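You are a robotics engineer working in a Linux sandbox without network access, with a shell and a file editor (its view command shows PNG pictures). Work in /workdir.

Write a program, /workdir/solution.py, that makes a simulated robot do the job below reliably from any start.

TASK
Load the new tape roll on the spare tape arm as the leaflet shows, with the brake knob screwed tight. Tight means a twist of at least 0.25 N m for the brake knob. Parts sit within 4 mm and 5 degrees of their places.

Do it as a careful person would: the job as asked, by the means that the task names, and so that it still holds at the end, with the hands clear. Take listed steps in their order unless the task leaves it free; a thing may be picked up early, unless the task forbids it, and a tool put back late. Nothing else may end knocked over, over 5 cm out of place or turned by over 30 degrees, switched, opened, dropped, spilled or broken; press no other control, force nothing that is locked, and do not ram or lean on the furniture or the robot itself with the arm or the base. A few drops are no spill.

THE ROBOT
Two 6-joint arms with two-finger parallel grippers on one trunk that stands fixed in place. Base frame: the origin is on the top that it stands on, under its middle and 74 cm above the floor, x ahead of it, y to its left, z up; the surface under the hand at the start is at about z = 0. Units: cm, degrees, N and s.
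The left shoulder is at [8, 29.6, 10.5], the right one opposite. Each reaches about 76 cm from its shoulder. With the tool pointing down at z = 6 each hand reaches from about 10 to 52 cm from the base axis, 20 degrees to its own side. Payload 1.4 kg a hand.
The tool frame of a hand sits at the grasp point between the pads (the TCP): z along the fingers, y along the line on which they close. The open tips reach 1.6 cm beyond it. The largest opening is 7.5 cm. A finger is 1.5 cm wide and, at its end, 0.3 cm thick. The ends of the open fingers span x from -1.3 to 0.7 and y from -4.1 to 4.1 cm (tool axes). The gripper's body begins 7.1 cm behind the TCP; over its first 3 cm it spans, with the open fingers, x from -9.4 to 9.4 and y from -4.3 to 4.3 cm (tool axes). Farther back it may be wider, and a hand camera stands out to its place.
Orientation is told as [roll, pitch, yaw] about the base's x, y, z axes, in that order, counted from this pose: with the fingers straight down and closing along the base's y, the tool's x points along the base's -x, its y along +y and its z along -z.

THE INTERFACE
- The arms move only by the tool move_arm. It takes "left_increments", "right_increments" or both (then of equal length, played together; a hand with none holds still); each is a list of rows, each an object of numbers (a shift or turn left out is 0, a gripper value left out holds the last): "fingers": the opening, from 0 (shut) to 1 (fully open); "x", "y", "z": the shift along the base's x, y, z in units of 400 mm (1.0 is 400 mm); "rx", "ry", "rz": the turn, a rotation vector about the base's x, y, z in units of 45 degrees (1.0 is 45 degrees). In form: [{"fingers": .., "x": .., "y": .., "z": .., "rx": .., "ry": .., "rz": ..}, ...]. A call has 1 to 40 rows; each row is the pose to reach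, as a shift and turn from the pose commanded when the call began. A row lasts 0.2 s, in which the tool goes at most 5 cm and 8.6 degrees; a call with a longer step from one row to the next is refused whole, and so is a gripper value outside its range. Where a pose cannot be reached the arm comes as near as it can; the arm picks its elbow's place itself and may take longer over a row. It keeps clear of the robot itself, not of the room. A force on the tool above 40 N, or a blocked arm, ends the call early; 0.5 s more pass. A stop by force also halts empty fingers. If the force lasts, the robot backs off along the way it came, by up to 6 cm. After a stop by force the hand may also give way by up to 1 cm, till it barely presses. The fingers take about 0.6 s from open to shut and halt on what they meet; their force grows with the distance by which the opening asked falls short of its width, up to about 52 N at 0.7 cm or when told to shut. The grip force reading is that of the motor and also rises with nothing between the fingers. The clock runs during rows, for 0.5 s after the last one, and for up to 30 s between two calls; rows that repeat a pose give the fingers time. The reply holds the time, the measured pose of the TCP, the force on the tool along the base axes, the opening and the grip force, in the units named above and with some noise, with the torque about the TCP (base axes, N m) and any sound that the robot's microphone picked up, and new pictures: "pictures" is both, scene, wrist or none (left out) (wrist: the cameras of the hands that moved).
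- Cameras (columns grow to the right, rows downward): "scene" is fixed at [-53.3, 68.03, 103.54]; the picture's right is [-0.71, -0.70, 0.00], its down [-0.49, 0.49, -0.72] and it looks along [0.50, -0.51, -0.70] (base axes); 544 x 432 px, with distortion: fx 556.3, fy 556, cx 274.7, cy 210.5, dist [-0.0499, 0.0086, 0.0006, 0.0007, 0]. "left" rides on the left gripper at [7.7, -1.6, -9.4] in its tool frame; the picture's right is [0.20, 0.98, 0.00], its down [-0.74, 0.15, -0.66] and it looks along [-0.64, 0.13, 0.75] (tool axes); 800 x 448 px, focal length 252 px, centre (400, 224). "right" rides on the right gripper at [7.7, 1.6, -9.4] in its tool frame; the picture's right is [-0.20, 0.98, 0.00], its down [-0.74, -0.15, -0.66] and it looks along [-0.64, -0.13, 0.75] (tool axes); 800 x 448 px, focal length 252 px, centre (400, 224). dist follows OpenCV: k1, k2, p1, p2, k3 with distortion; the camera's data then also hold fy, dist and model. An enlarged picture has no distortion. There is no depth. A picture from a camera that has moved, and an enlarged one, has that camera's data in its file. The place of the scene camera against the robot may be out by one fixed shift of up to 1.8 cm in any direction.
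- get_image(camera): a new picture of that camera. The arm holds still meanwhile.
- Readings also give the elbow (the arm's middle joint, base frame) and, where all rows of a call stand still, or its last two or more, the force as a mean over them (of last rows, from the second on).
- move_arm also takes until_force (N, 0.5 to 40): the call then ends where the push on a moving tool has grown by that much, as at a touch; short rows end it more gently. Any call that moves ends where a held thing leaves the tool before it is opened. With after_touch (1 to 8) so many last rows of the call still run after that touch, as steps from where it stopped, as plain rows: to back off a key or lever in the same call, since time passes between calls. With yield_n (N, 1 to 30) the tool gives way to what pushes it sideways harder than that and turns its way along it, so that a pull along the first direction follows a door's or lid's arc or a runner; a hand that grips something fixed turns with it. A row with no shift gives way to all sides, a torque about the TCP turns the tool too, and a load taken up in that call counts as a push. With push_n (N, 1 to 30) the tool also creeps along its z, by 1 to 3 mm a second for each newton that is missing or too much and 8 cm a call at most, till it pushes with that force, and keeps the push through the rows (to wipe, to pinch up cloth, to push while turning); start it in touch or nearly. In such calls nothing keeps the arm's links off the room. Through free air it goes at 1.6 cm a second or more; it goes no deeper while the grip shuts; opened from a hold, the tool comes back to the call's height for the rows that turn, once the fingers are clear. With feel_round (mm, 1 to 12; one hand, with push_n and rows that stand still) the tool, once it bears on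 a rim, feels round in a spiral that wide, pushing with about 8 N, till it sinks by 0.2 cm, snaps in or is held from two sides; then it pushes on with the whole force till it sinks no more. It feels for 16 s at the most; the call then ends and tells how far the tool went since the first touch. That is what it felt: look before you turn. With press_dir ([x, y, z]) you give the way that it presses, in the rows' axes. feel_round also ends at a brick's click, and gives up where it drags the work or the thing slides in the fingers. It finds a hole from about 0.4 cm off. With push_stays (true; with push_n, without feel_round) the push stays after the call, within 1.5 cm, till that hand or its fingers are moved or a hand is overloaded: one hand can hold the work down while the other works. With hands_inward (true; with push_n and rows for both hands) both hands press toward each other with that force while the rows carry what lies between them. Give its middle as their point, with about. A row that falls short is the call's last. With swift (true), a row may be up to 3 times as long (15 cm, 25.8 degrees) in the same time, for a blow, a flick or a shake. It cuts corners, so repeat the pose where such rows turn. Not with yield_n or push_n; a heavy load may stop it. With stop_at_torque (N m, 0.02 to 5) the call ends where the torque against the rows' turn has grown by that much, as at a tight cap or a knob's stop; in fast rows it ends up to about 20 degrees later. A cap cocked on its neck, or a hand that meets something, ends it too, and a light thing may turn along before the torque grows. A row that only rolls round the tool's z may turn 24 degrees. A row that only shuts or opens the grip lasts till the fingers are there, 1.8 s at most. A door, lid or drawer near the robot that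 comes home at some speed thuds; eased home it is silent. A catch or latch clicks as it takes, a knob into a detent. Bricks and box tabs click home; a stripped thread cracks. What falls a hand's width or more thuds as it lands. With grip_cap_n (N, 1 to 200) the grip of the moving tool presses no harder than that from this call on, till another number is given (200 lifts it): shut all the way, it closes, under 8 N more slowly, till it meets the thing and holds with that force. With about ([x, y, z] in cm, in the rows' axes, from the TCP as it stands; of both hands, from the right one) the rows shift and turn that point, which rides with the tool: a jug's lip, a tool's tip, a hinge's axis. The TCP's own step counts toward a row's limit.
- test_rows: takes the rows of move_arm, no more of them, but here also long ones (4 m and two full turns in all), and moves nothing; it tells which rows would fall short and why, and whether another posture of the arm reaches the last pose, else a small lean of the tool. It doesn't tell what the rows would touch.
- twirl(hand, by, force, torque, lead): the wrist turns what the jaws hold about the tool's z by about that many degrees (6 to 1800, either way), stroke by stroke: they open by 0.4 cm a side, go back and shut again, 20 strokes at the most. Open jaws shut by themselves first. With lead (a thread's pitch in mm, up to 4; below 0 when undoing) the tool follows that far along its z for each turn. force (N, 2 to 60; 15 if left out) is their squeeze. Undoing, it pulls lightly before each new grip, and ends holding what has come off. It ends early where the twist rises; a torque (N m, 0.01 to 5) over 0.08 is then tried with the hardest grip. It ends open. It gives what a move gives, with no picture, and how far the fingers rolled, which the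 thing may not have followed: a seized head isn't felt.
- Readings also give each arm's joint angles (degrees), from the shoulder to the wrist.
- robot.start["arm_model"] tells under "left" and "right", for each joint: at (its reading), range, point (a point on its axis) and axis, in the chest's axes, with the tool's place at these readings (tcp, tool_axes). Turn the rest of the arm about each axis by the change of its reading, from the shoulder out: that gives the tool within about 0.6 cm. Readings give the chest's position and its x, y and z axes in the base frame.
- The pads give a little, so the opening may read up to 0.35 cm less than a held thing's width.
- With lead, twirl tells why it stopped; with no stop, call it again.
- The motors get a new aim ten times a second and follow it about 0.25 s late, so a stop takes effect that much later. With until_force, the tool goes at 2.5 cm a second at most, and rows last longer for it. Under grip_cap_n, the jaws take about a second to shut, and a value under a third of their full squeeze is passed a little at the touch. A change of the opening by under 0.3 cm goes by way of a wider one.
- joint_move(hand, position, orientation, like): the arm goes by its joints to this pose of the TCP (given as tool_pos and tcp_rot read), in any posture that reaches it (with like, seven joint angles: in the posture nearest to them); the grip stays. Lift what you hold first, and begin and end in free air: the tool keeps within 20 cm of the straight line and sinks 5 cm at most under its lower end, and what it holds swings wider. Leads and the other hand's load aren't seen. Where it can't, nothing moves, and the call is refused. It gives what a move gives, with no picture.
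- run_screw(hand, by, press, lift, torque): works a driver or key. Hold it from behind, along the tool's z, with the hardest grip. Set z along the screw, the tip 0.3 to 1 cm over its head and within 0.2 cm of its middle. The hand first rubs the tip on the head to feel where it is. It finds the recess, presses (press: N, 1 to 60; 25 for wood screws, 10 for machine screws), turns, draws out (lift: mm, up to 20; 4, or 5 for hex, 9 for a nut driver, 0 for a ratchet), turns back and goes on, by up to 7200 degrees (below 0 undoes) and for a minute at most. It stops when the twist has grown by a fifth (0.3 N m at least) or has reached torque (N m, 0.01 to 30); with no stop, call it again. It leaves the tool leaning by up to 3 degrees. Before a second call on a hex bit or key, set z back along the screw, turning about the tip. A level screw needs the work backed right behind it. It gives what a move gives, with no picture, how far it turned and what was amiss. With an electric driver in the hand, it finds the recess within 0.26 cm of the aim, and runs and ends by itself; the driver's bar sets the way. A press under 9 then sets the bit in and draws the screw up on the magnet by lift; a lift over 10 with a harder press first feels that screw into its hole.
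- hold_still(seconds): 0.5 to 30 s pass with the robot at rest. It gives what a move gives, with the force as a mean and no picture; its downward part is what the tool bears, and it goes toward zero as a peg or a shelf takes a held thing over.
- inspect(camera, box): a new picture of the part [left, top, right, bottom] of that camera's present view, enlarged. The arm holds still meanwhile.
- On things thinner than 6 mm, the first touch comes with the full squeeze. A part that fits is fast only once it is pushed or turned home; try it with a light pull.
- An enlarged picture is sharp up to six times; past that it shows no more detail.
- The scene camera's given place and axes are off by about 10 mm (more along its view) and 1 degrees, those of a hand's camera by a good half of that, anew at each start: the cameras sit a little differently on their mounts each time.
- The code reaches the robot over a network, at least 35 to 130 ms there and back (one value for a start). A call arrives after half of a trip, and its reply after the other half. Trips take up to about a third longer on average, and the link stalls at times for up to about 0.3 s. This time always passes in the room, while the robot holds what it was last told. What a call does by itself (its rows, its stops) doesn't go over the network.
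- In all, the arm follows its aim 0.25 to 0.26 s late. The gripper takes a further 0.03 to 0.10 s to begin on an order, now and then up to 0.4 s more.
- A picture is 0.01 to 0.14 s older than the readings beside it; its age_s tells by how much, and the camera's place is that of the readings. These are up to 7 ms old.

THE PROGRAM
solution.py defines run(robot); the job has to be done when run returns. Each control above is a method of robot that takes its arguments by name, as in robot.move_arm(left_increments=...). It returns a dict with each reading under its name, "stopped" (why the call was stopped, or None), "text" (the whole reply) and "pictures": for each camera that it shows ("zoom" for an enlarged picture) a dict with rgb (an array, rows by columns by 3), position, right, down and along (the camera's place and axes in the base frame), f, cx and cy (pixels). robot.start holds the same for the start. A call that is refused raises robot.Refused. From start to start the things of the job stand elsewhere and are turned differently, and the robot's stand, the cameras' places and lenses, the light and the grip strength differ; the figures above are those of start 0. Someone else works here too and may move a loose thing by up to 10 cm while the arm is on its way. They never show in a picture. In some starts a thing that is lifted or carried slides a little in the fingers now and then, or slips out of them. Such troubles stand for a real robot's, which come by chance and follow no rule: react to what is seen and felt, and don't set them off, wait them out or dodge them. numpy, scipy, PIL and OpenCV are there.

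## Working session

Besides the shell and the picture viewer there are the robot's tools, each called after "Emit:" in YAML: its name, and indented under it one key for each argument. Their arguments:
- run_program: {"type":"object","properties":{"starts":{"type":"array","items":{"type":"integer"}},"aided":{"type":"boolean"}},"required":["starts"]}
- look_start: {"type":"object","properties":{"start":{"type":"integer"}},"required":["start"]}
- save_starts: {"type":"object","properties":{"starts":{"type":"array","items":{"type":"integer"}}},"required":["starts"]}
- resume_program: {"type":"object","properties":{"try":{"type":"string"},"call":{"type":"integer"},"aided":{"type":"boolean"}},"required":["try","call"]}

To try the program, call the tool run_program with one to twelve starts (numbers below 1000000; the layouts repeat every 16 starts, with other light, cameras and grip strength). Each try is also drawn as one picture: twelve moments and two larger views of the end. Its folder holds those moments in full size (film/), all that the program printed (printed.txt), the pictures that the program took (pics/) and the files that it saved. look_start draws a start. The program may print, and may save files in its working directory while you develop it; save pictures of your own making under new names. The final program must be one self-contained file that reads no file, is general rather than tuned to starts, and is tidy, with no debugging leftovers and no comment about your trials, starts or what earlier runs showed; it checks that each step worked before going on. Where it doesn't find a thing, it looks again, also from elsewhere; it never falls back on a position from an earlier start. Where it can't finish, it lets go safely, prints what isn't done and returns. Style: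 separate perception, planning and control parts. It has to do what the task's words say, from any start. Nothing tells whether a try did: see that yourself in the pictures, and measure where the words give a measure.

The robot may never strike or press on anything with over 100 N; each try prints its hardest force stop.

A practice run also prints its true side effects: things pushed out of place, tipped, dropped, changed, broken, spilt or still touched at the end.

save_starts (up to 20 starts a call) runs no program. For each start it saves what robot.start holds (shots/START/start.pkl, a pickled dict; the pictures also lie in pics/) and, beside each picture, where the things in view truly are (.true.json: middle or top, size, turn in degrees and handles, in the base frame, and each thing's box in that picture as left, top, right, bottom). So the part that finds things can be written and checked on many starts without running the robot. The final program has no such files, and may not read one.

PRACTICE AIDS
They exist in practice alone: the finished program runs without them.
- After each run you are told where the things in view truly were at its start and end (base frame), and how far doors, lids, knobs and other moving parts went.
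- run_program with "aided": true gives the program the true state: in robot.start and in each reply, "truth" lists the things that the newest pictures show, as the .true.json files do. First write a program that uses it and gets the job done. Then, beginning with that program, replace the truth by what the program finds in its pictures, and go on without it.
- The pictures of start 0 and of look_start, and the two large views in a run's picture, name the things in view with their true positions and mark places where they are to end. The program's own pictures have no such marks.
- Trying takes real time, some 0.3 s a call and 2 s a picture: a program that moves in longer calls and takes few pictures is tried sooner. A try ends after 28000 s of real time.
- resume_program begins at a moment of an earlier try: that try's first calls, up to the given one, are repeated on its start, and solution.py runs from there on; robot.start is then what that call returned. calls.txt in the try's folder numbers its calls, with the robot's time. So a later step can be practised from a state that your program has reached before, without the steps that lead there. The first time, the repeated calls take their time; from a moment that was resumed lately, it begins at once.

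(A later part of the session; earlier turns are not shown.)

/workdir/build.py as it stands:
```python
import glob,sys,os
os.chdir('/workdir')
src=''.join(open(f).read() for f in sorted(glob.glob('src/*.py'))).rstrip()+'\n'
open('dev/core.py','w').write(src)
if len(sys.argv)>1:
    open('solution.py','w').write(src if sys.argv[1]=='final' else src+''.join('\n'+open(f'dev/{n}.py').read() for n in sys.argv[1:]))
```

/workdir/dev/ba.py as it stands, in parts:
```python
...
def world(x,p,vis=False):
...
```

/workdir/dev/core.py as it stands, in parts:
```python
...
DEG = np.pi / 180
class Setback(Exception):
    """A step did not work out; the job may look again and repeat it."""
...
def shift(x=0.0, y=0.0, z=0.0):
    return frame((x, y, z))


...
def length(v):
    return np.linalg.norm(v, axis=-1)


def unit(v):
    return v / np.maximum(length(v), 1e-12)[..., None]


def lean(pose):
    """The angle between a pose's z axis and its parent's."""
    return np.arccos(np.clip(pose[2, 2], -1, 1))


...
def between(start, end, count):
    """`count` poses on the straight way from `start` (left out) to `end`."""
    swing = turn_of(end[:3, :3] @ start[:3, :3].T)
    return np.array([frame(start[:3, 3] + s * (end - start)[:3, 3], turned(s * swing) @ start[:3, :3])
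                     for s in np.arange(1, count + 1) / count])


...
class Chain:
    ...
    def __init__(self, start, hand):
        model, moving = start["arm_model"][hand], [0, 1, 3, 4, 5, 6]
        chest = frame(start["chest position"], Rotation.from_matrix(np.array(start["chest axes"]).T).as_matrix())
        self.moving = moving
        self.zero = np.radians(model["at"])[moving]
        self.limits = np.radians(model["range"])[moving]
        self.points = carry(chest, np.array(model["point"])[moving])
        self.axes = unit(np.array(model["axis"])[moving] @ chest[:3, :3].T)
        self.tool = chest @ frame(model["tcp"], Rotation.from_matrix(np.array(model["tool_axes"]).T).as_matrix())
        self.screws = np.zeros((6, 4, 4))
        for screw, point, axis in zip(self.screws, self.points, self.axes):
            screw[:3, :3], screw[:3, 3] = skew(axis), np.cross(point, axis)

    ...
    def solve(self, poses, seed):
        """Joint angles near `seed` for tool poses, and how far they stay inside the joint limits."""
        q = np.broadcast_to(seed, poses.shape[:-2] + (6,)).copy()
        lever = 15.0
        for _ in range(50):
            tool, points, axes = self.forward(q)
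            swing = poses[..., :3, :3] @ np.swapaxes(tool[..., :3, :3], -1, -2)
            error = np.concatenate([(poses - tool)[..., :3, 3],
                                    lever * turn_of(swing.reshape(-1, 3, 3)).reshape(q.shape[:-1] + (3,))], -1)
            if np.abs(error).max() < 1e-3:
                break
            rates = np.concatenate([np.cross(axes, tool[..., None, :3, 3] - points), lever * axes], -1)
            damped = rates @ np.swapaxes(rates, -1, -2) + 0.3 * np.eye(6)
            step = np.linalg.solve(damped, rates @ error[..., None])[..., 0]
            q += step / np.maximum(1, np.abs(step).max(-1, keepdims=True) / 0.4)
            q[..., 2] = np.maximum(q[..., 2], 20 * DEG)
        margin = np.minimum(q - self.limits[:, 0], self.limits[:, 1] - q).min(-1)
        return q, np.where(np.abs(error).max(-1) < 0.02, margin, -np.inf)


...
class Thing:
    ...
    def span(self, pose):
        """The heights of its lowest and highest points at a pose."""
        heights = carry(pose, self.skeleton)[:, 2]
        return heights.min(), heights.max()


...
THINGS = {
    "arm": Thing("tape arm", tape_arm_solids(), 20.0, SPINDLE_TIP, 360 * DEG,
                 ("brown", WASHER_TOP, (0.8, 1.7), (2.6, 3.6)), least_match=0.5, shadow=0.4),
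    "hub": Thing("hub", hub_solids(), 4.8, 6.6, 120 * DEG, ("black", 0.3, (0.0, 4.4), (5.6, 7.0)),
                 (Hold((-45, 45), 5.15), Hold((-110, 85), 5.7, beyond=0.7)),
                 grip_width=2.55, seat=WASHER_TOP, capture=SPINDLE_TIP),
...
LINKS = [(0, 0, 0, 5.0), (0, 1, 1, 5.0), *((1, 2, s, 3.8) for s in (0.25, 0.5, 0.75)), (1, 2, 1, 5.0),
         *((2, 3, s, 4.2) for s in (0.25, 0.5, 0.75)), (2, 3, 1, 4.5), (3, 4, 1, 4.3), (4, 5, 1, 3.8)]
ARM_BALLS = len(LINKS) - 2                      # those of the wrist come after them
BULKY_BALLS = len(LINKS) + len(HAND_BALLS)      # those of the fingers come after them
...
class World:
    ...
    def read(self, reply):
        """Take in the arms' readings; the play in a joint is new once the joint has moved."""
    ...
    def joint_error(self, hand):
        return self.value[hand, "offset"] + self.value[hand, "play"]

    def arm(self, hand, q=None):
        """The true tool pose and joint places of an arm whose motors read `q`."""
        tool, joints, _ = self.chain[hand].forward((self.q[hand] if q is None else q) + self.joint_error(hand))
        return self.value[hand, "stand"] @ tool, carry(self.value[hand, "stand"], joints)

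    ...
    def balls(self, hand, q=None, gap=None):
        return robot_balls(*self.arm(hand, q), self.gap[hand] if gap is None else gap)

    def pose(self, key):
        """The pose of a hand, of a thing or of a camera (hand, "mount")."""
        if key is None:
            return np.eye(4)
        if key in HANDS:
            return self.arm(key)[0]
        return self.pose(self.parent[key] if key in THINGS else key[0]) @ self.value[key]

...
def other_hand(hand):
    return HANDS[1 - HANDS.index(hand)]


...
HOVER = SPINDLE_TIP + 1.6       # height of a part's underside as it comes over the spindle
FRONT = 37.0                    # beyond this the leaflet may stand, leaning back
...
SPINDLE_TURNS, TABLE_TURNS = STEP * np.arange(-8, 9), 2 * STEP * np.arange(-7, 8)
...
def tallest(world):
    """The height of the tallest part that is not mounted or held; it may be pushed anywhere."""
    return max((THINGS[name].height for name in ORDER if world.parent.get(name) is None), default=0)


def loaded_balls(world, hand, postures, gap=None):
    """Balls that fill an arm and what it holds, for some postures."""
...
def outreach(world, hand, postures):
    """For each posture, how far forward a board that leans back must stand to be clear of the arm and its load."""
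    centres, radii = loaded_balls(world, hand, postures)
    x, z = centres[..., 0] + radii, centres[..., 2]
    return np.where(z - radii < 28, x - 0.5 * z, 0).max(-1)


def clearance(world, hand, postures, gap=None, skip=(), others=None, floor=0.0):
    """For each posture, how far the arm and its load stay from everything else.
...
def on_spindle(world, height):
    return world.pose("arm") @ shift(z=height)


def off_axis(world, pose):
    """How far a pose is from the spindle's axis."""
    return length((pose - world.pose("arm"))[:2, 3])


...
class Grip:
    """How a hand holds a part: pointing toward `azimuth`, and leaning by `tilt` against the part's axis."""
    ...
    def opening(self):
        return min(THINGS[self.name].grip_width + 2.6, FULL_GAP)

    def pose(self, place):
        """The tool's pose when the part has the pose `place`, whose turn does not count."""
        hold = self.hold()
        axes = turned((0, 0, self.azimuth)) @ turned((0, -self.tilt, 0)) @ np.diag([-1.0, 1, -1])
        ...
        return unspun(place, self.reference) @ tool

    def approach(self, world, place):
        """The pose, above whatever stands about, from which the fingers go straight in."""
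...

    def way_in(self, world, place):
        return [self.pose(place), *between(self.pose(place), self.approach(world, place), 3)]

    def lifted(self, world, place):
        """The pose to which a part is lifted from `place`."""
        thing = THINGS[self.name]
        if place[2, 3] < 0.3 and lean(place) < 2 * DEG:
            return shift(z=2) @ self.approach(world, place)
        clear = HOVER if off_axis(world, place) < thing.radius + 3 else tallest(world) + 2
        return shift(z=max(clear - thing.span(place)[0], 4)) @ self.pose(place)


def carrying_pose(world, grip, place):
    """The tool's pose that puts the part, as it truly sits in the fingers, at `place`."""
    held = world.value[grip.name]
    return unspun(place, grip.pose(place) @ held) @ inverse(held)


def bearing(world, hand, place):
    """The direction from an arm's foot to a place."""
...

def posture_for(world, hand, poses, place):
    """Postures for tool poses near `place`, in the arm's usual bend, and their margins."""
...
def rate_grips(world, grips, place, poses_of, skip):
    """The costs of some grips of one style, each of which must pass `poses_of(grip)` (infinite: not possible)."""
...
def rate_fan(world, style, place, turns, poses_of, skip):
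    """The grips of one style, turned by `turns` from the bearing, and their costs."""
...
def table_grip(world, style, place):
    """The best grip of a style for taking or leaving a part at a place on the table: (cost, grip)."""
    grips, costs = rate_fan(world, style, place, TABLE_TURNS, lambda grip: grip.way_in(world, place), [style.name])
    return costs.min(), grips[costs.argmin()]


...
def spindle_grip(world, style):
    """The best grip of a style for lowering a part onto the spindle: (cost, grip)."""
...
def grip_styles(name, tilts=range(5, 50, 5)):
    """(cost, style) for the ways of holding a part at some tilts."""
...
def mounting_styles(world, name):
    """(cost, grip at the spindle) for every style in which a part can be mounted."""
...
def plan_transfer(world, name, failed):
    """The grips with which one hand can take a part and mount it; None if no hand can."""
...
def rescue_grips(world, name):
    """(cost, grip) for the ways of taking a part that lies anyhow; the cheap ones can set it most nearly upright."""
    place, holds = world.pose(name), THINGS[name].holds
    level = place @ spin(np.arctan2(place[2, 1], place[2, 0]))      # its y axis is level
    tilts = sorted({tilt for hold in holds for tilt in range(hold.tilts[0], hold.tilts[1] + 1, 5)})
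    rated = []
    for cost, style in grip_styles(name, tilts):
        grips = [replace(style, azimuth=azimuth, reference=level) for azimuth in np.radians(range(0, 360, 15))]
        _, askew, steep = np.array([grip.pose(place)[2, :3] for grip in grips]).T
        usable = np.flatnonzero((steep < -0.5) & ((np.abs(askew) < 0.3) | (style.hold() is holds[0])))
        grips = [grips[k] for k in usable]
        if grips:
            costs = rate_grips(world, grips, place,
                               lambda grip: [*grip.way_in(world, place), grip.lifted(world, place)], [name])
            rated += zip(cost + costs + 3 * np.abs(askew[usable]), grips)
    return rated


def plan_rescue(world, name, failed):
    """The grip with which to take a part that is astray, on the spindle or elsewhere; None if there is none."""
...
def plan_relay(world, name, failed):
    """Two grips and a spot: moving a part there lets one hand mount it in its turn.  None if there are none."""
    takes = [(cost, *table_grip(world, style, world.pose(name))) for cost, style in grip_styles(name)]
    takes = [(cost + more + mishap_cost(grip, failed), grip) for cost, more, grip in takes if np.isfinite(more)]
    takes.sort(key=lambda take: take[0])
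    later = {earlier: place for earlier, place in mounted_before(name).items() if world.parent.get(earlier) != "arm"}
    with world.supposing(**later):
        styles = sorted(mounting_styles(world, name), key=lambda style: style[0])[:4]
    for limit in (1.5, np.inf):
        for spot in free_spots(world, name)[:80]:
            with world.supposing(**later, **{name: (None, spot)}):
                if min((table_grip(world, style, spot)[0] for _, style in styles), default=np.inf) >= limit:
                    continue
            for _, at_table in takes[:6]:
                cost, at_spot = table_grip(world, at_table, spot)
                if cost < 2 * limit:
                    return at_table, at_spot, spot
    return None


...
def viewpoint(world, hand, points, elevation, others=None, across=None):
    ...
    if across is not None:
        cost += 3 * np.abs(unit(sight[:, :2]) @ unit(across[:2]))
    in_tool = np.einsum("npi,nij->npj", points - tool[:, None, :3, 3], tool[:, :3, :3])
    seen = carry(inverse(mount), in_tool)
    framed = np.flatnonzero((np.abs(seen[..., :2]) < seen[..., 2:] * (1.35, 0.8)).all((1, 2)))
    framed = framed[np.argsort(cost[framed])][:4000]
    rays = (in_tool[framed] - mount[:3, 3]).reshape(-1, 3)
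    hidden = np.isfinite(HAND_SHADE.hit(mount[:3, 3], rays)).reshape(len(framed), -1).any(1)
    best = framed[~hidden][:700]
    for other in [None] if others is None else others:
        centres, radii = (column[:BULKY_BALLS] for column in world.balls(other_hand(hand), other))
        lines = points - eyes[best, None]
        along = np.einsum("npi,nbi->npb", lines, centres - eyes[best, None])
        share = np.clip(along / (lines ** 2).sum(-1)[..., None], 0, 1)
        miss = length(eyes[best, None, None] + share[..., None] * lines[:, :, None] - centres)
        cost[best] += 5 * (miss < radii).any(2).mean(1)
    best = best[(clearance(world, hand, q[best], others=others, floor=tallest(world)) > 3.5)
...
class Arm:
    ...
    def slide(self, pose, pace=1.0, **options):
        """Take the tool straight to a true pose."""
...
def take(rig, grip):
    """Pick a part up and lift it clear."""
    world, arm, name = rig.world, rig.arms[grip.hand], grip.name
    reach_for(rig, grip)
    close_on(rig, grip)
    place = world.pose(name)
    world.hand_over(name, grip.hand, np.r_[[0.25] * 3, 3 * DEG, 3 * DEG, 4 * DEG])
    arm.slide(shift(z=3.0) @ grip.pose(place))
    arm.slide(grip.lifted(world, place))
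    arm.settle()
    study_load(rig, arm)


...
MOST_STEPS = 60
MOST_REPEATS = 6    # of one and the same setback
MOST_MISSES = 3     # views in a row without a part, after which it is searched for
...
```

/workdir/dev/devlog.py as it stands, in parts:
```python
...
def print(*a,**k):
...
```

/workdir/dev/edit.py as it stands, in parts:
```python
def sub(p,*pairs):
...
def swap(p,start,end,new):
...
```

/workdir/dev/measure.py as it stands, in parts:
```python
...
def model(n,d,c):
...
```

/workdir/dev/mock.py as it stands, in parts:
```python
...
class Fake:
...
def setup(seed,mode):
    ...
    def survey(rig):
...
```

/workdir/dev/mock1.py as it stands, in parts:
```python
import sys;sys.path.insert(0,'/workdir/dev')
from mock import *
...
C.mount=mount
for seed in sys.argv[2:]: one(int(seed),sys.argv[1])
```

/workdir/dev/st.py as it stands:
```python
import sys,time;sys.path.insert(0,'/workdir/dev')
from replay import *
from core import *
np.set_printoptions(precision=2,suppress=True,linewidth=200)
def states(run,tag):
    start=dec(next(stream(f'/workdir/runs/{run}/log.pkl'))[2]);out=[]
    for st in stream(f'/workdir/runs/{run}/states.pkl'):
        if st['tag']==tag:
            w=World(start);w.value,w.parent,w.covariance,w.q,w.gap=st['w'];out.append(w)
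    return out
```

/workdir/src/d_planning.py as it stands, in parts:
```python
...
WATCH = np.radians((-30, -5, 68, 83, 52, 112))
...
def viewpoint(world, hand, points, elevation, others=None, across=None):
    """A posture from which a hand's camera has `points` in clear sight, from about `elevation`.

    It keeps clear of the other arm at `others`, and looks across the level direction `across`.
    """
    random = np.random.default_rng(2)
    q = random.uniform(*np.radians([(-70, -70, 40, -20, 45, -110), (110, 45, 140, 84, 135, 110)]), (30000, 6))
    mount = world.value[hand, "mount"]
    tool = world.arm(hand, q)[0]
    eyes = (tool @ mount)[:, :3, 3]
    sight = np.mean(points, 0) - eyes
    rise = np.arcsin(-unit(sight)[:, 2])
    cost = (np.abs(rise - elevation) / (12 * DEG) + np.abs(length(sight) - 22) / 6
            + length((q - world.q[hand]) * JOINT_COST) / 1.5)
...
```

```bash
cd /workdir && cat > tmp/s.py <<'E'
import sys;sys.path.insert(0,'/workdir/dev')
from edit import *
sub('a_geometry.py',('''        self.limits = np.radians(model["range"])[moving]
''','''        self.limits = np.radians(model["range"])[moving]
        self.limits[2, 0] = 20 * DEG        # a straighter elbow adds no reach
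'''),("np.maximum(q[..., 2], 20 * DEG)","np.maximum(q[..., 2], self.limits[2, 0])"))
swap('d_planning.py','    def lifted(self','def carrying_pose','''    def way_out(self, world, place):
        """The poses through which a part is lifted from `place`: straight up at first."""
        thing, tool = THINGS[self.name], self.pose(place)
        if place[2, 3] < 0.3 and lean(place) < 2 * DEG:
            return [shift(z=3) @ tool, shift(z=2) @ self.approach(world, place)]
        clear = HOVER if off_axis(world, place) < thing.radius + 3 else tallest(world) + 2
        return [shift(z=3) @ tool, shift(z=max(clear - thing.span(place)[0], 4)) @ tool]

    def in_and_out(self, world, place):
        return [self.pose(place), *between(self.pose(place), self.approach(world, place), 3),
                *self.way_out(world, place)]


''')
sub('d_planning.py',('''    def way_in(self, world, place):
        return [self.pose(place), *between(self.pose(place), self.approach(world, place), 3)]

''',''),
('''    grips, costs = rate_fan(world, style, place, TABLE_TURNS, lambda grip: grip.way_in(world, place), [style.name])
''','''    grips, costs = rate_fan(world, style, place, TABLE_TURNS, lambda grip: grip.in_and_out(world, place), [style.name])
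'''),
('''            costs = rate_grips(world, grips, place,
                               lambda grip: [*grip.way_in(world, place), grip.lifted(world, place)], [name])
''','''            costs = rate_grips(world, grips, place, lambda grip: grip.in_and_out(world, place), [name])
'''))
swap('d_planning.py','    best = framed[~hidden][:700]',None,'''    best = []
    for some in np.array_split(framed[~hidden], 8):
        if len(best) < 200:
            best += list(some[(clearance(world, hand, q[some], others=others, floor=tallest(world)) > 3.5)
                              & (outreach(world, hand, q[some]) < FRONT)])
    if not best:
        raise Setback(f"no place for the {hand} camera to look from")
    q, eyes, cost = q[best], eyes[best, None], cost[best]
    for other in [None] if others is None else others:
        centres, radii = (column[:BULKY_BALLS] for column in world.balls(other_hand(hand), other))
        lines = points - eyes
        share = np.clip(np.einsum("npi,nbi->npb", lines, centres - eyes) / (lines ** 2).sum(-1)[..., None], 0, 1)
        miss = length(eyes[:, None] + share[..., None] * lines[:, :, None] - centres)
        cost += 4 * (miss < radii).any(2).mean(1)
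    return q[cost.argmin()]


''')
sub('g_handling.py',('''    arm.slide(shift(z=3.0) @ grip.pose(place))
    arm.slide(grip.lifted(world, place))
''','''    for pose in grip.way_out(world, place):
        arm.slide(pose)
'''))
E
python tmp/s.py && python build.py devlog && python tmp/unused.py; awk 'length>120' dev/core.py
cat >> dev/mock1.py <<'E'
E
python - <<'E'
s=open('/workdir/dev/mock1.py').read()
s=s.replace("for seed in sys.argv[2:]","""_v=C.viewpoint
def viewpoint(w,h,pts,*a):
    t=time.time();q=_v(w,h,pts,*a);e=(w.arm(h,q)[0]@w.value[h,'mount'])[:3,3];s=pts.mean(0)-e
    print('      view',h,np.degrees(q),'dist %.0f elev %.0f'%(length(s),np.arcsin(-unit(s)[2])/DEG),'across %.0f'%(np.arccos(abs(unit(s[:2])@unit(a[2][:2])))/DEG) if a[2] is not None else '','%.1fs'%(time.time()-t),file=sys.stderr);return q
C.viewpoint=viewpoint
for seed in sys.argv[2:]""")
open('/workdir/dev/mock1.py','w').write(s)
E
(python dev/mock1.py real 11 75 2 > tmp/a.txt 2>&1 & python dev/mock1.py real 107 91 30 > tmp/b.txt 2>&1; wait); cat tmp/a.txt tmp/b.txt | cut -c1-250
```

```text
unused ['run']
undefined []
edges {'eye'}
   mount hub left 35 -73
   !! ('no place for the right camera to look from',) ['step:2275', 'fit:2247', 'mount:15', 'mount:1999', 'watch_spindle:1803', 'viewpoint:19', 'viewpoint:1514']
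   mount hub left 35 -73
   !! ('no place for the right camera to look from',) ['step:2275', 'fit:2247', 'mount:15', 'mount:1999', 'watch_spindle:1803', 'viewpoint:19', 'viewpoint:1514']
   mount hub left 45 -73
   !! ('no place for the right camera to look from',) ['step:2275', 'fit:2247', 'mount:15', 'mount:1999', 'watch_spindle:1803', 'viewpoint:19', 'viewpoint:1514']
   mount hub left 35 -73
   !! ('no place for the right camera to look from',) ['step:2275', 'fit:2247', 'mount:15', 'mount:1999', 'watch_spindle:1803', 'viewpoint:19', 'viewpoint:1514']
   mount hub left 45 -73
   !! ('no place for the right camera to look from',) ['step:2275', 'fit:2247', 'mount:15', 'mount:1999', 'watch_spindle:1803', 'viewpoint:19', 'viewpoint:1514']
   mount hub left 35 -73
   !! ('no place for the right camera to look from',) ['step:2275', 'fit:2247', 'mount:15', 'mount:1999', 'watch_spindle:1803', 'viewpoint:19', 'viewpoint:1514']
   mount hub left 45 -73
   !! ('no place for the right camera to look from',) ['step:2275', 'fit:2247', 'mount:15', 'mount:1999', 'watch_spindle:1803', 'viewpoint:19', 'viewpoint:1514']
11 BAD sv 3.1 47s S[ 21. -20.] hub[ 24.9 -39.2] roll[25.1 16.8] disc[ 23.9 -60. ] knob[23.2 -4.9] ['set_aside:hub'] {'Setback: no place for the right camera to look from.': 7}
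   mount hub left 45 -75
   !! ('no place for the right camera to look from',) ['step:2275', 'fit:2247', 'mount:15', 'mount:1999', 'watch_spindle:1803', 'viewpoint:19', 'viewpoint:1514']
   mount hub left 35 -75
   !! ('no place for the right camera to look from',) ['step:2275', 'fit:2247', 'mount:15', 'mount:1999', 'watch_spindle:1803', 'viewpoint:19', 'viewpoint:1514']
   mount hub left 35 -75
   !! ('no place for the right camera to look from',) ['step:2275', 'fit:2247', 'mount:15', 'mount:1999', 'watch_spindle:1803', 'viewpoint:19', 'viewpoint:1514']
   mount hub left 35 -75
   !! ('no place for the right camera to look from',) ['step:2275', 'fit:2247', 'mount:15', 'mount:1999', 'watch_spindle:1803', 'viewpoint:19', 'viewpoint:1514']
   mount hub left 45 -75
   !! ('no place for the right camera to look from',) ['step:2275', 'fit:2247', 'mount:15', 'mount:1999', 'watch_spindle:1803', 'viewpoint:19', 'viewpoint:1514']
   mount hub left 35 -75
   !! ('no place for the right camera to look from',) ['step:2275', 'fit:2247', 'mount:15', 'mount:1999', 'watch_spindle:1803', 'viewpoint:19', 'viewpoint:1514']
   mount hub left 45 -75
   !! ('no place for the right camera to look from',) ['step:2275', 'fit:2247', 'mount:15', 'mount:1999', 'watch_spindle:1803', 'viewpoint:19', 'viewpoint:1514']
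75 BAD sv 1.4 40s S[ 21. -20.] hub[ 21.8 -32.5] roll[25.1 16.8] disc[ 23.9 -60. ] knob[23.2 -4.9] [] {'Setback: no place for the right camera to look from.': 7}
   mount hub left 20 -51
      view right [ 57.4 -29.3 111.7  36.4  59.2  19.2] dist 36 elev 28 across 79 0.8s
   mount roll left 20 -44
      view right [ 78.2 -27.6 137.1  -6.1 120.3  91.9] dist 28 elev 41 across 86 0.8s
   mount disc left 20 -51
      view right [ 73.2 -30.1 135.2   1.   87.6  39.6] dist 29 elev 18 across 85 0.9s
   mount knob right 25 82
      view left [-49.7   6.2 122.1  82.5  59.  100. ] dist 28 elev 11 across 2 0.9s
      view left [-49.7   6.2 122.1  82.5  59.  100. ] dist 29 elev 21  0.5s
2 OK  sv 1.9 22s S[26. 15.] hub[29.8 -7.1] roll[29.5 41.9] disc[  5.7 -13.7] knob[ 33.5 -21.7] [] {}
   mount hub left 35 -73
   !! ('no place for the right camera to look from',) ['step:2275', 'fit:2247', 'mount:15', 'mount:1999', 'watch_spindle:1803', 'viewpoint:19', 'viewpoint:1514']
   mount hub left 45 -73
   !! ('no place for the right camera to look from',) ['step:2275', 'fit:2247', 'mount:15', 'mount:1999', 'watch_spindle:1803', 'viewpoint:19', 'viewpoint:1514']
   mount hub left 35 -73
   !! ('no place for the right camera to look from',) ['step:2275', 'fit:2247', 'mount:15', 'mount:1999', 'watch_spindle:1803', 'viewpoint:19', 'viewpoint:1514']
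   mount hub left 45 -73
   !! ('no place for the right camera to look from',) ['step:2275', 'fit:2247', 'mount:15', 'mount:1999', 'watch_spindle:1803', 'viewpoint:19', 'viewpoint:1514']
   mount hub left 35 -73
   !! ('no place for the right camera to look from',) ['step:2275', 'fit:2247', 'mount:15', 'mount:1999', 'watch_spindle:1803', 'viewpoint:19', 'viewpoint:1514']
   mount hub left 45 -73
   !! ('no place for the right camera to look from',) ['step:2275', 'fit:2247', 'mount:15', 'mount:1999', 'watch_spindle:1803', 'viewpoint:19', 'viewpoint:1514']
   mount hub left 35 -73
   !! ('no place for the right camera to look from',) ['step:2275', 'fit:2247', 'mount:15', 'mount:1999', 'watch_spindle:1803', 'viewpoint:19', 'viewpoint:1514']
107 BAD sv 2.5 52s S[ 21. -20.] hub[ 18.2 -36.4] roll[25.1 16.8] disc[ 23.7 -52.9] knob[23.2 -4.9] ['set_aside:hub', 'rescue:hub', 'set_aside:hub'] {'Setback: no place for the right camera to look from.': 7}
   mount hub right 20 75
      view left [  83.9  -22.9  139.1    9.7   98.4 -104.3] dist 27 elev 25 across 20 0.9s
   mount roll right 20 75
      view left [ 63.8   6.6  80.8  74.1  45.9 -56.3] dist 29 elev 25 across 4 1.0s
   mount disc right 20 83
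      view left [ 93.5  -6.4 103.1  38.1 127.5  20.6] dist 29 elev 16 across 52 1.0s
   mount knob left 30 -59
      view right [-51.4 -22.6 112.8  83.1  47.1 -83.9] dist 27 elev 14 across 54 0.9s
      view right [-35.7 -15.  115.8  74.1  61.4  92.3] dist 28 elev 50  0.7s
91 OK  sv 1.3 28s S[ 21. -20.] hub[ 12.9 -43.8] roll[25.1 16.8] disc[ 23.9 -60. ] knob[23.2 -4.9] ['set_aside:hub'] {}
   mount hub right 20 30
      view left [ 31.7  -4.  112.1  36.1  59.7  31.4] dist 29 elev 21 across 88 1.0s
   mount roll right 20 30
      view left [ 17.5  22.8  62.6  83.   47.8 -26.2] dist 39 elev 23 across 87 0.9s
   mount disc right 20 30
      view left [ 31.7  -4.  112.1  36.1  59.7  31.4] dist 28 elev 19 across 88 0.8s
   mount knob left 30 -46
      view right [ 13.4 -51.  114.9  66.9  75.2 -28.5] dist 27 elev 26 across 80 1.0s
      view right [ 71.8  18.9  76.1  77.8 124.5  54.7] dist 29 elev 24  0.6s
30 OK  sv 1.3 29s S[ 31. -15.] hub[ 23.5 -36.3] roll[32.6  7.3] disc[ 36.8 -57.1] knob[ 21.  -12.1] ['set_aside:knob'] {}
```

```bash
cd /workdir && cat > tmp/s.py <<'E'
import sys;sys.path.insert(0,'/workdir/dev')
from edit import *
sub('d_planning.py',('''        raise Setback(f"no place for the {hand} camera to look from")
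''','''        return WATCH
'''),('''    It keeps clear of the other arm at `others`, and looks across the level direction `across`.
''','''    It keeps clear of the other arm at `others`, and looks across the level direction `across`.
    If there is none, the camera has to do with the view from where the arm waits.
'''))
E
python tmp/s.py && python build.py devlog; nohup python dev/mock.py 0 80 real > tmp/m0.txt 2>&1 &
cd /workdir; nohup python dev/mock.py 80 160 real > tmp/m1.txt 2>&1 &
sleep 570
```

```text
(no output)
```

```bash
sleep 578
```

```text
(no output)
```

```bash
sleep 578
```

```text
(no output)
```

```bash
sleep 400; cd /workdir; cat tmp/m0.txt tmp/m1.txt | wc -l; cat tmp/m0.txt tmp/m1.txt | grep -v "\[\] {}" | grep -v "\['set_aside:knob'\] {}" | cut -c1-420; cat tmp/m0.txt tmp/m1.txt | awk '$4<1.2' | cut -c1-200
```

```text
136
11 OK  sv 1.5 25s S[ 21. -20.] hub[ 24.9 -39.2] roll[25.1 16.8] disc[ 23.9 -60. ] knob[23.2 -4.9] ['set_aside:hub'] {}
27 OK  sv 2.2 27s S[ 21. -20.] hub[ 18.2 -36.4] roll[25.1 16.8] disc[ 28.  -64.6] knob[23.2 -4.9] ['set_aside:hub'] {}
43 OK  sv 1.9 49s S[ 21. -20.] hub[ 18.2 -36.4] roll[25.1 16.8] disc[ 21.3 -64. ] knob[23.2 -4.9] ['set_aside:hub', 'rescue:hub', 'set_aside:hub'] {}
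59 OK  sv 1.2 93s S[ 21. -20.] hub[ 18.2 -36.4] roll[25.1 16.8] disc[ 32.9 -60.1] knob[23.2 -4.9] ['set_aside:hub', 'rescue:hub'] {}
63 OK  sv 4.2 112s S[31.  0.] hub[20.9  9.8] roll[31.9 26.7] disc[ 18.4 -34. ] knob[19.7 -5.7] ['set_aside:knob', 'set_aside:disc', 'rescue:disc'] {}
91 OK  sv 1.3 23s S[ 21. -20.] hub[ 12.9 -43.8] roll[25.1 16.8] disc[ 23.9 -60. ] knob[23.2 -4.9] ['set_aside:hub'] {}
107 OK  sv 0.8 46s S[ 21. -20.] hub[ 18.2 -36.4] roll[25.1 16.8] disc[ 23.7 -52.9] knob[23.2 -4.9] ['set_aside:hub', 'rescue:hub', 'set_aside:hub'] {}
123 OK  sv 1.4 48s S[ 21. -20.] hub[ 18.2 -36.4] roll[25.1 16.8] disc[ 28.6 -59.3] knob[23.2 -4.9] ['set_aside:hub', 'rescue:hub'] {}
131 OK  sv 3.0 25s S[31. 10.] hub[ 46.9 -30.4] roll[38.4 24.5] disc[17.1  8.2] knob[ 20.4 -14.9] ['set_aside:disc'] {}
139 OK  sv 0.9 56s S[ 21. -20.] hub[ 18.2 -36.4] roll[23.   9.4] disc[ 23.9 -60. ] knob[23.2 -4.9] ['set_aside:hub', 'rescue:hub'] {}
46 OK  sv 0.8 27s S[ 31. -15.] hub[ 30.2 -34.8] roll[32.6  7.3] disc[ 36.8 -57.1] knob[19.3 -7.5] [] {}
107 OK  sv 0.8 46s S[ 21. -20.] hub[ 18.2 -36.4] roll[25.1 16.8] disc[ 23.7 -52.9] knob[23.2 -4.9] ['set_aside:hub', 'rescue:hub', 'set_aside:hub'] {}
139 OK  sv 0.9 56s S[ 21. -20.] hub[ 18.2 -36.4] roll[23.   9.4] disc[ 23.9 -60. ] knob[23.2 -4.9] ['set_aside:hub', 'rescue:hub'] {}
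```

```bash
cd /workdir; pkill -f dev/mock.py; cat > tmp/t1.py <<'E'
import sys;sys.path.insert(0,'/workdir/dev')
from mock import *
for seed in (43,107,27):
    rig,S,P=setup(seed,'real');C.survey(rig);w=rig.world
    print(seed,'foot',w.arm('right')[1][0],'hub',w.pose('hub')[:3,3])
    for cost,style in grip_styles('hub',range(-20,50,5)):
        if style.hand=='right':
            c,g=table_grip(w,style,w.pose('hub'));c2,g2=spindle_grip(w,style)
            print('  tilt %.0f table %.1f az %.0f | spindle %.1f az %.0f'%(style.tilt/DEG,c,g.azimuth/DEG,c2,g2.azimuth/DEG))
    g=plan_rescue(w,'hub',[]);print('rescue',g.hand,g.tilt/DEG,g.azimuth/DEG)
E
python tmp/t1.py
```

```text
43 foot [  6.8 -30.1   6.4] hub [ 18.2 -36.4   0. ]
  tilt -20 table inf az -134 | spindle inf az -25
  tilt -15 table inf az -134 | spindle inf az -25
  tilt -10 table inf az -134 | spindle inf az -25
  tilt -5 table 4.2 az 16 | spindle inf az -25
  tilt 0 table inf az -134 | spindle inf az -25
  tilt 5 table inf az -134 | spindle inf az -25
  tilt 10 table inf az -134 | spindle inf az -25
  tilt 15 table inf az -134 | spindle inf az -25
  tilt 20 table inf az -134 | spindle inf az -25
  tilt 25 table inf az -134 | spindle inf az -25
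  tilt 30 table inf az -134 | spindle inf az -25
  tilt 35 table inf az -134 | spindle inf az -25
  tilt 40 table inf az -134 | spindle inf az -25
  tilt 45 table inf az -134 | spindle inf az -25
rescue right -5.0 165.0
107 foot [  7.4 -29.    6.4] hub [ 18.2 -36.4   0. ]
  tilt -20 table inf az -139 | spindle inf az -27
  tilt -15 table inf az -139 | spindle inf az -27
  tilt -10 table 4.0 az 26 | spindle inf az -27
  tilt -5 table 3.9 az 11 | spindle inf az -27
  tilt 0 table inf az -139 | spindle inf az -27
  tilt 5 table inf az -139 | spindle inf az -27
  tilt 10 table inf az -139 | spindle inf az -27
  tilt 15 table inf az -139 | spindle inf az -27
  tilt 20 table inf az -139 | spindle inf az -27
  tilt 25 table inf az -139 | spindle inf az -27
  tilt 30 table inf az -139 | spindle inf az -27
  tilt 35 table inf az -139 | spindle inf az -27
  tilt 40 table inf az -139 | spindle inf az -27
  tilt 45 table inf az -139 | spindle inf az -27
rescue right 0.0 195.0
27 foot [  5.6 -31.    6.4] hub [ 18.2 -36.4   0. ]
  tilt -20 table inf az -128 | spindle inf az -24
  tilt -15 table inf az -128 | spindle inf az -24
  tilt -10 table 3.5 az 37 | spindle inf az -24
  tilt -5 table 3.5 az 22 | spindle inf az -24
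  tilt 0 table 3.7 az 22 | spindle inf az -24
  tilt 5 table 4.1 az 37 | spindle inf az -24
  tilt 10 table inf az -128 | spindle inf az -24
  tilt 15 table inf az -128 | spindle inf az -24
  tilt 20 table inf az -128 | spindle 3.1 az 73
  tilt 25 table inf az -128 | spindle 2.4 az 81
  tilt 30 table inf az -128 | spindle 2.6 az 81
  tilt 35 table inf az -128 | spindle 2.8 az 81
  tilt 40 table inf az -128 | spindle 3.0 az 81
  tilt 45 table inf az -128 | spindle 3.2 az 81
rescue right 5.0 59.99999999999999
```

```bash
cd /workdir; cat > tmp/t1.py <<'E'
import sys;sys.path.insert(0,'/workdir/dev')
from mock import *
def parts(w,hand,q,gap):
    c,r=loaded_balls(w,hand,q,gap)
    g=length(c[...,len(LINKS):,None,:]-c[...,None,:6,:])-r[:6]-r[len(LINKS):,None]
    foot,sh,wr=(c[...,b,:2] for b in (0,1,ARM_BALLS))
    return g.min((-1,-2))-1.5,((wr-foot)*unit(sh-foot)).sum(-1)-4
for seed in (43,):
    rig,S,P=setup(seed,'real');C.survey(rig);w=rig.world
    for what in ('table','spindle'):
      for tilt in range(-10,35,5):
        best=[]
        for turn in (TABLE_TURNS if what=='table' else SPINDLE_TURNS):
            place=w.pose('hub') if what=='table' else on_spindle(w,3)
            g=Grip('hub','right',tilt*DEG,1,bearing(w,'right',place)+turn)
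            poses=np.array(g.in_and_out(w,place) if what=='table' else [g.pose(on_spindle(w,z)) for z in (HOVER,2.6)])
            q,m=posture_for(w,'right',poses,place)
            s,wr=parts(w,'right',q,g.opening())
            best.append((min(m.min()/DEG/4,s.min(),wr.min()),turn/DEG,m/DEG,s,wr))
        b=max(best,key=lambda b:b[0]);print(what,tilt,'turn %.0f'%b[1],'limit',b[2],'self',b[3],'wrist',b[4])
E
python tmp/t1.py
```

```text
table -10 turn 60 limit [16.6 13.2  9.8  6.6  9.2  2. ] self [1.3 1.7 2.  2.3 1.7 2.5] wrist [17.9 18.1 18.3 18.5 17.9 18.5]
table -5 turn 45 limit [18.  14.6 11.3  8.1 10.7  3.5] self [0.9 1.2 1.7 2.3 1.8 2.7] wrist [17.7 17.8 17.9 18.  17.7 18. ]
table 0 turn 45 limit [19.3 15.9 12.6  9.3 12.2  4.9] self [0.6 1.3 1.7 2.1 1.7 2.4] wrist [16.4 16.4 16.4 16.4 16.4 16.4]
table 5 turn -60 limit [19.1 15.6 12.3  9.  12.1  4.7] self [0.2 0.4 0.8 1.2 1.  1.6] wrist [14.6 14.5 14.4 14.4 14.6 14.4]
table 10 turn -60 limit [19.4 15.8 12.3  8.9 12.5  4.8] self [-0.2  0.   0.4  0.7  0.7  1.3] wrist [13.6 13.5 13.3 13.2 13.6 13.2]
table 15 turn -60 limit [19.2 15.4 11.8  8.2 12.5  4.1] self [-0.5 -0.4  0.   0.4  0.5  1.1] wrist [12.8 12.6 12.4 12.3 12.8 12.3]
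table 20 turn 45 limit [21.8 17.7 13.7  9.8 15.4  5.9] self [-0.8 -0.4 -0.2  0.1  0.6  1. ] wrist [11.5 11.2 10.9 10.7 11.5 10.7]
table 25 turn -75 limit [13.3  9.   4.8  0.7  6.5 -3.5] self [-0.9 -0.7 -0.2  0.3  0.   1.1] wrist [12.6 12.6 12.7 12.8 12.6 12.8]
table 30 turn -60 limit [15.5 10.3  5.3  0.5  8.9 -3.6] self [-1.3 -1.3 -1.  -0.5 -0.4  0.5] wrist [11.3 11.3 11.3 11.3 11.3 11.3]
spindle -10 turn 60 limit [-12.6  12.9] self [7.2 5.9] wrist [22.1 22.1]
spindle -5 turn 60 limit [-10.7  14.6] self [7.8 5.7] wrist [21. 21.]
spindle 0 turn 0 limit [-8.2 17.1] self [1.6 0.2] wrist [21.8 21.8]
spindle 5 turn 0 limit [-4.8 20.1] self [ 2.1 -0.3] wrist [20.2 20.2]
spindle 10 turn 15 limit [-1.7 22.8] self [ 3.1 -0.1] wrist [18.5 18.5]
spindle 15 turn -30 limit [ 0.1 24.1] self [4.7 0.6] wrist [16.9 16.9]
spindle 20 turn -37 limit [ 1.3 24.9] self [6. 1.] wrist [15.7 15.7]
spindle 25 turn 37 limit [ 3.3 26.3] self [6.3 0.4] wrist [14.5 14.5]
spindle 30 turn -45 limit [ 1.8 24.8] self [7.4 1.5] wrist [14. 14.]
```

```bash
cd /workdir; cat > tmp/t1.py <<'E'
import sys;sys.path.insert(0,'/workdir/dev')
from st import *
for run in ('024_start11','026_start107','028_start123'):
    w=states(run,'fit')[0];f=w.arm('right')[1][0]
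    print(run,'hub-foot',w.pose('hub')[:3,3]-f,'S-foot',w.pose('arm')[:3,3]-f,np.degrees(w.joint_error('right')))
    t=time.time();p=plan_transfer(w,'hub',[]);print('  transfer',p and (p[0].hand,p[0].tilt/DEG),time.time()-t)
    t=time.time();p=plan_relay(w,'hub',[]);print('  relay',p and (p[0].hand,p[0].tilt/DEG,p[2][:2,3]),time.time()-t)
    t=time.time();r=[(c,g) for c,g in rescue_grips(w,'hub') if np.isfinite(c)];print('  rescue',len(r),sorted({(g.hand,round(g.tilt/DEG)) for c,g in r}),time.time()-t)
    print('  mount',[(g.hand,round(g.tilt/DEG),round(c,1)) for c,g in mounting_styles(w,'hub')])
E
OMP_NUM_THREADS=1 python tmp/t1.py; grep -h "> mount\|> take\|> put_down" runs/028_start123/detail.txt runs/026_start107/detail.txt
```

```text
024_start11 hub-foot [12.07 -6.33 -6.52] S-foot [14.88 10.15 -6.52] [-0.48  0.57  0.24  0.37 -0.89  0.8 ]
  transfer None 1.3762474060058594
  relay None 19.404831409454346
  rescue 19 [('right', -15), ('right', -10), ('right', -5), ('right', 0), ('right', 5)] 7.150047063827515
  mount [('left', 35, np.float64(1.1)), ('left', 40, np.float64(1.3)), ('left', 45, np.float64(1.7)), ('right', 20, np.float64(3.6)), ('right', 25, np.float64(3.3)), ('right', 30, np.float64(3.8)), ('right', 35, np.float64(4.4)), ('right', 40, np.float64(4.9)), ('right', 45, np.float64(5.5))]
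026_start107 hub-foot [11.98 -6.62 -6.74] S-foot [15.15  9.83 -6.74] [-1.22  0.61  0.2   0.08 -0.33  1.32]
  transfer None 1.4496936798095703
  relay ('right', 5.0, array([ 20., -42.])) 2.3701727390289307
  rescue 18 [('right', -15), ('right', -10), ('right', -5), ('right', 0), ('right', 5)] 6.187610387802124
  mount [('left', 35, np.float64(1.1)), ('left', 40, np.float64(1.3)), ('left', 45, np.float64(1.7)), ('right', 20, np.float64(3.7)), ('right', 25, np.float64(3.3)), ('right', 30, np.float64(3.8)), ('right', 35, np.float64(4.3)), ('right', 40, np.float64(4.9)), ('right', 45, np.float64(5.4))]
028_start123 hub-foot [12.16 -6.12 -6.61] S-foot [14.71 10.4  -6.6 ] [ 0.54  0.32  0.14  0.44 -0.65  0.86]
  transfer None 1.486699104309082
  relay None 19.510866403579712
  rescue 17 [('right', -15), ('right', -10), ('right', -5), ('right', 0), ('right', 5)] 7.748770236968994
  mount [('left', 35, np.float64(1.1)), ('left', 40, np.float64(1.3)), ('left', 45, np.float64(1.7)), ('right', 20, np.float64(3.6)), ('right', 25, np.float64(3.2)), ('right', 30, np.float64(3.8)), ('right', 35, np.float64(4.3)), ('right', 40, np.float64(4.9)), ('right', 45, np.float64(5.5))]
[22 36s] > take  <hub right t5 s1 a210>
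[36 92s] > put_down  <hub right t5 s-1 a10> [ 23. -42.   0.] l0
[49 115s] > take  <hub right t25 s1 a-79>
[63 141s] > mount  <hub right t25 s1 a-10>
[97 204s] > take  <roll left t35 s1 a-63>
[111 234s] > mount  <roll left t35 s1 a-72>
[139 302s] > take  <disc right t20 s1 a-58>
[153 327s] > mount  <disc right t20 s1 a-10>
[176 370s] > take  <knob left t30 s1 a-62>
[190 398s] > mount  <knob left t30 s1 a-57>
[22 36s] > take  <hub right t5 s1 a31>
[36 88s] > put_down  <hub right t5 s1 a-66> [ 20. -42.   0.] l0
[50 115s] > take  <hub right t25 s1 a-80>
[64 140s] > mount  <hub right t25 s1 a-12>
[109 208s] > take  <roll left t30 s1 a-50>
[123 236s] > mount  <roll left t30 s1 a-44>
[157 301s] > take  <disc right t20 s1 a-60>
[247 462s] > take  <disc right t30 s1 a-60>
[261 492s] > mount  <disc right t30 s1 a-20>
[284 538s] > take  <knob left t30 s1 a-64>
[298 566s] > mount  <knob left t30 s1 a-59>
```

```bash
cd /workdir && cat > tmp/s.py <<'E'
import sys;sys.path.insert(0,'/workdir/dev')
from edit import *
sub('d_planning.py',('''    takes = [(cost, *table_grip(world, style, world.pose(name))) for cost, style in grip_styles(name)]
''','''    takes = [(cost, *table_grip(world, style, world.pose(name))) for cost, style in grip_styles(name, range(-10, 50, 5))]
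'''),('''    takes.sort(key=lambda take: take[0])
''','''    takes.sort(key=lambda take: take[0])
    if not takes:
        return None
'''))
sub('d_planning.py',('''    takes = [(cost, *table_grip(world, style, world.pose(name))) for cost, style in grip_styles(name, range(-10, 50, 5))]
''','''    place = world.pose(name)
    takes = [(cost, *table_grip(world, style, place)) for cost, style in grip_styles(name, range(-10, 50, 5))]
'''))
E
python tmp/s.py && python build.py devlog; awk 'length>120' dev/core.py; sed -i 's/^MOST_REPEATS = 6/MOST_REPEATS = 2/' dev/core.py; nohup python dev/mock.py 100 200 easy > tmp/m0.txt 2>&1 &
cd /workdir; nohup python dev/mock.py 200 300 hard > tmp/m1.txt 2>&1 &
sleep 570
```

```text
(no output)
```

```bash
sleep 578
```

```text
(no output)
```

```bash
sleep 578
```

```text
(no output)
```

```bash
sleep 570; cd /workdir; wc -l tmp/m0.txt tmp/m1.txt; cat tmp/m0.txt tmp/m1.txt | grep -v " {}$" | cut -c1-420; cat tmp/m0.txt tmp/m1.txt | grep " {}$" | grep -c "\[\]"
```

```text
   47 tmp/m0.txt
   58 tmp/m1.txt
  105 total
104 BAD sv 2.4 60s S[31. 15.] roll[31.6 36.5] hub[18.7 -4.3] disc[ 28.2 -20.4] knob[ 8.8 39.6] ['set_aside:knob', 'rescue:knob', 'set_aside:knob', 'rescue:knob', 'set_aside:knob', 'rescue:knob'] {'Setback: no hand can take the brake knob where it lies.': 3}
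105 OK  sv 3.1 31s S[26.  5.] roll[ 13.8 -16.2] hub[ 27.7 -31.8] disc[22.4 35.9] knob[25.2 14.1] ['set_aside:knob'] {'Setback: the right arm cannot reach there.': 1}
118 OK  sv 2.6 65s S[26. 20.] roll[ 28.4 -21.7] hub[14.9 -4.7] disc[43.  39.9] knob[27.6 -7.6] [] {'Setback: no clear way for the left arm.': 1}
120 BAD sv 3.6 56s S[26. 15.] roll[ 29.3 -24.3] hub[21.9 -0.3] disc[40.1 42.1] knob[15.  24.5] ['set_aside:knob', 'rescue:knob', 'set_aside:knob', 'rescue:knob', 'set_aside:knob', 'rescue:knob'] {'Setback: no hand can take the brake knob where it lies.': 3}
123 OK  sv 3.2 49s S[21. 10.] roll[ 21.6 -31.1] hub[ 40.2 -24.1] disc[27.4 43.7] knob[39.8 26.2] [] {'Setback: no clear way for the left arm.': 1}
200 BAD sv 3.7 66s S[21.  5.] roll[23.  19.1] hub[ 19.2 -18.9] disc[44.6 34.2] knob[10.6 21.3] ['set_aside:roll', 'set_aside:knob', 'rescue:knob', 'set_aside:knob', 'rescue:knob', 'set_aside:knob', 'rescue:knob'] {'Setback: no hand can take the brake knob where it lies.': 3}
201 OK  sv 1.8 43s S[26. 20.] roll[26.6  5.2] hub[18.9 46.1] disc[25.2 31.6] knob[25.1 56.9] ['set_aside:roll', 'set_aside:disc'] {'Setback: the left arm cannot reach there.': 1}
205 BAD sv 1.5 67s S[31. 20.] roll[16.5 59.3] hub[20.3 46.1] disc[13.6 20.6] knob[16.8 30.3] ['set_aside:knob', 'rescue:knob', 'set_aside:knob', 'rescue:knob', 'set_aside:knob', 'rescue:knob'] {'Setback: no hand can take the brake knob where it lies.': 3}
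207 BAD sv 4.2 24s S[ 21. -10.] roll[ 31.3 -41.8] hub[ 18.5 -33.2] disc[ 11.3 -10.8] knob[19.3 23. ] ['set_aside:disc', 'set_aside:hub', 'rescue:hub'] {'Setback: no free place for the hub.': 1, 'While clearing the hands: no free place for the hub.': 3, 'EXC lf.step()': 1, '  File "/workdir/dev/core.py", line 2270, in step': 1, '    unseen = self.find_things()': 1, '  File "/workdir/dev/core.py", line 2265, in find_th
213 OK  sv 4.1 71s S[21.  5.] roll[18.  -7.8] hub[ 24.2 -27. ] disc[ 41.3 -18.9] knob[42.1 17.2] ['set_aside:roll'] {'Setback: no clear way for the left arm.': 1}
224 BAD sv 4.2 71s S[31.  0.] roll[ 23.5 -15.4] hub[21.  35.9] disc[33.8 17.8] knob[15.1 29.7] ['set_aside:knob', 'rescue:knob', 'set_aside:knob', 'rescue:knob', 'set_aside:knob', 'rescue:knob'] {'Setback: no hand can take the brake knob where it lies.': 3}
227 BAD sv 4.2 85s S[26.  0.] roll[13.6  1.5] hub[ 32.4 -22.1] disc[ 20.9 -41.6] knob[  9.3 -22.6] ['set_aside:roll', 'set_aside:knob', 'rescue:knob', 'set_aside:knob', 'rescue:knob', 'set_aside:knob', 'rescue:knob'] {'Setback: no hand can take the brake knob where it lies.': 3}
230 OK  sv 3.0 69s S[ 31. -20.] roll[20.1  4.2] hub[ 14.3 -23.7] disc[ 43.3 -31.8] knob[ 13. -47.] [] {'Setback: no clear way for the right arm.': 1}
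233 BAD sv 4.2 36s S[ 21. -20.] roll[ 8.2 15. ] hub[ 14.5 -36.6] disc[  7.3 -12.4] knob[26.5  5.6] ['set_aside:hub', 'rescue:hub', 'set_aside:hub', 'rescue:hub', 'set_aside:hub', 'rescue:hub'] {'Setback: no hand can take the hub where it lies.': 3}
234 BAD sv 4.2 40s S[26. 15.] roll[29.8 -9. ] hub[17.1 -0.2] disc[17.7 22.1] knob[18.8 12.7] ['set_aside:disc', 'rescue:disc', 'set_aside:disc', 'rescue:disc', 'set_aside:disc', 'rescue:disc', 'set_aside:disc', 'rescue:disc'] {'Setback: no hand can take the keeper disc where it lies.': 3}
247 BAD sv 2.8 60s S[26. 10.] roll[ 40.3 -12. ] hub[ 37.7 -29.8] disc[44.  41.2] knob[16.4 30.4] ['set_aside:knob', 'rescue:knob', 'set_aside:knob', 'rescue:knob', 'set_aside:knob', 'rescue:knob'] {'Setback: no hand can take the brake knob where it lies.': 3}
253 BAD sv 2.8 62s S[ 31. -10.] roll[43.2 18.4] hub[20.4 12.5] disc[12.7 -8.7] knob[ 12.7 -39.7] ['set_aside:knob', 'rescue:knob', 'set_aside:knob', 'rescue:knob', 'set_aside:knob', 'rescue:knob'] {'Setback: no hand can take the brake knob where it lies.': 3}
255 BAD sv 4.2 39s S[21. 15.] roll[27.2 -9.4] hub[17.9 30.7] disc[38.2 58.9] knob[26.5 57.1] ['set_aside:hub', 'rescue:hub', 'set_aside:hub', 'rescue:hub', 'set_aside:hub', 'rescue:hub'] {'Setback: no hand can take the hub where it lies.': 3}
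256 BAD sv 3.2 62s S[26. 10.] roll[31.1 38.3] hub[ 40.2 -15.5] disc[28.3 23.5] knob[11.1 36.9] ['set_aside:disc', 'set_aside:knob', 'rescue:knob', 'set_aside:knob', 'rescue:knob', 'set_aside:knob', 'rescue:knob'] {'Setback: no hand can take the brake knob where it lies.': 3}
46
```

```bash
cd /workdir; pkill -f dev/mock.py; python build.py devlog; cat dev/mstat.py; python dev/mstat.py 026 028 | cut -c1-220
```

```text
import glob,re,sys,collections
rows=collections.defaultdict(list)
for d in sorted(sum((glob.glob(f'/workdir/runs/{p}*') for p in sys.argv[1:]),[])):
    try: L=open(d+'/detail.txt').read().split('\n')
    except FileNotFoundError: continue
    cur=None
    for i,l in enumerate(L):
        m=re.search(r'> mount  <(\w+)',l)
        if m: cur=[m[1],[],d[-11:]];rows[m[1]].append(cur)
        if cur and '< line_up' in l:
            v=[float(x) for x in re.search(r'@\w+ \[([^\]]*)\]',l)[1].split()];miss=(v[0]**2+v[1]**2)**.5
            j=next(k for k in range(i,len(L)) if '< lower' in L[k] or 'X lower' in L[k])
            cur[1].append(f"{miss:.2f}/{sum('> study_load' in x for x in L[i:j])}")
        if re.search(r'[<X] mount',l): cur=None
for k,v in rows.items(): print(k,len(v),' | '.join(','.join(c[1]) for c in v))
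hub 15 0.13/0 | 0.06/0 | 0.08/0 | 0.04/0 | 0.10/0 | 0.08/0 | 0.08/0 | 0.15/0 |  | 0.20/0 | 0.04/0 | 0.10/0 | 0.04/0 | 0.11/0 | 0.14/0
roll 14 0.04/0 | 0.26/2 | 0.10/0 | 0.23/0 | 0.03/0 | 0.12/0 | 0.18/0 | 0.07/0 | 0.07/0 | 0.18/0 | 0.12/0 | 0.08/0 | 0.10/0 | 0.23/0
disc 14 0.06/0 | 0.04/0 | 0.14/3,0.13/3,0.07/3,0.13/0 | 0.04/0 | 0.03/0 | 0.08/3,0.08/0 | 0.02/0 | 0.10/3,0.05/0 | 0.04/0 | 0.06/0 | 0.02/0 | 0.11/1 | 0.07/3,0.03/0 | 0.04/0
knob 14 0.06/0 | 0.04/0 | 0.10/0 | 0.06/0 | 0.06/0 | 0.04/0 | 0.09/0 | 0.08/0 | 0.07/0 | 0.11/0 | 0.12/0 | 0.08/1 | 0.06/0 | 0.11/0
```

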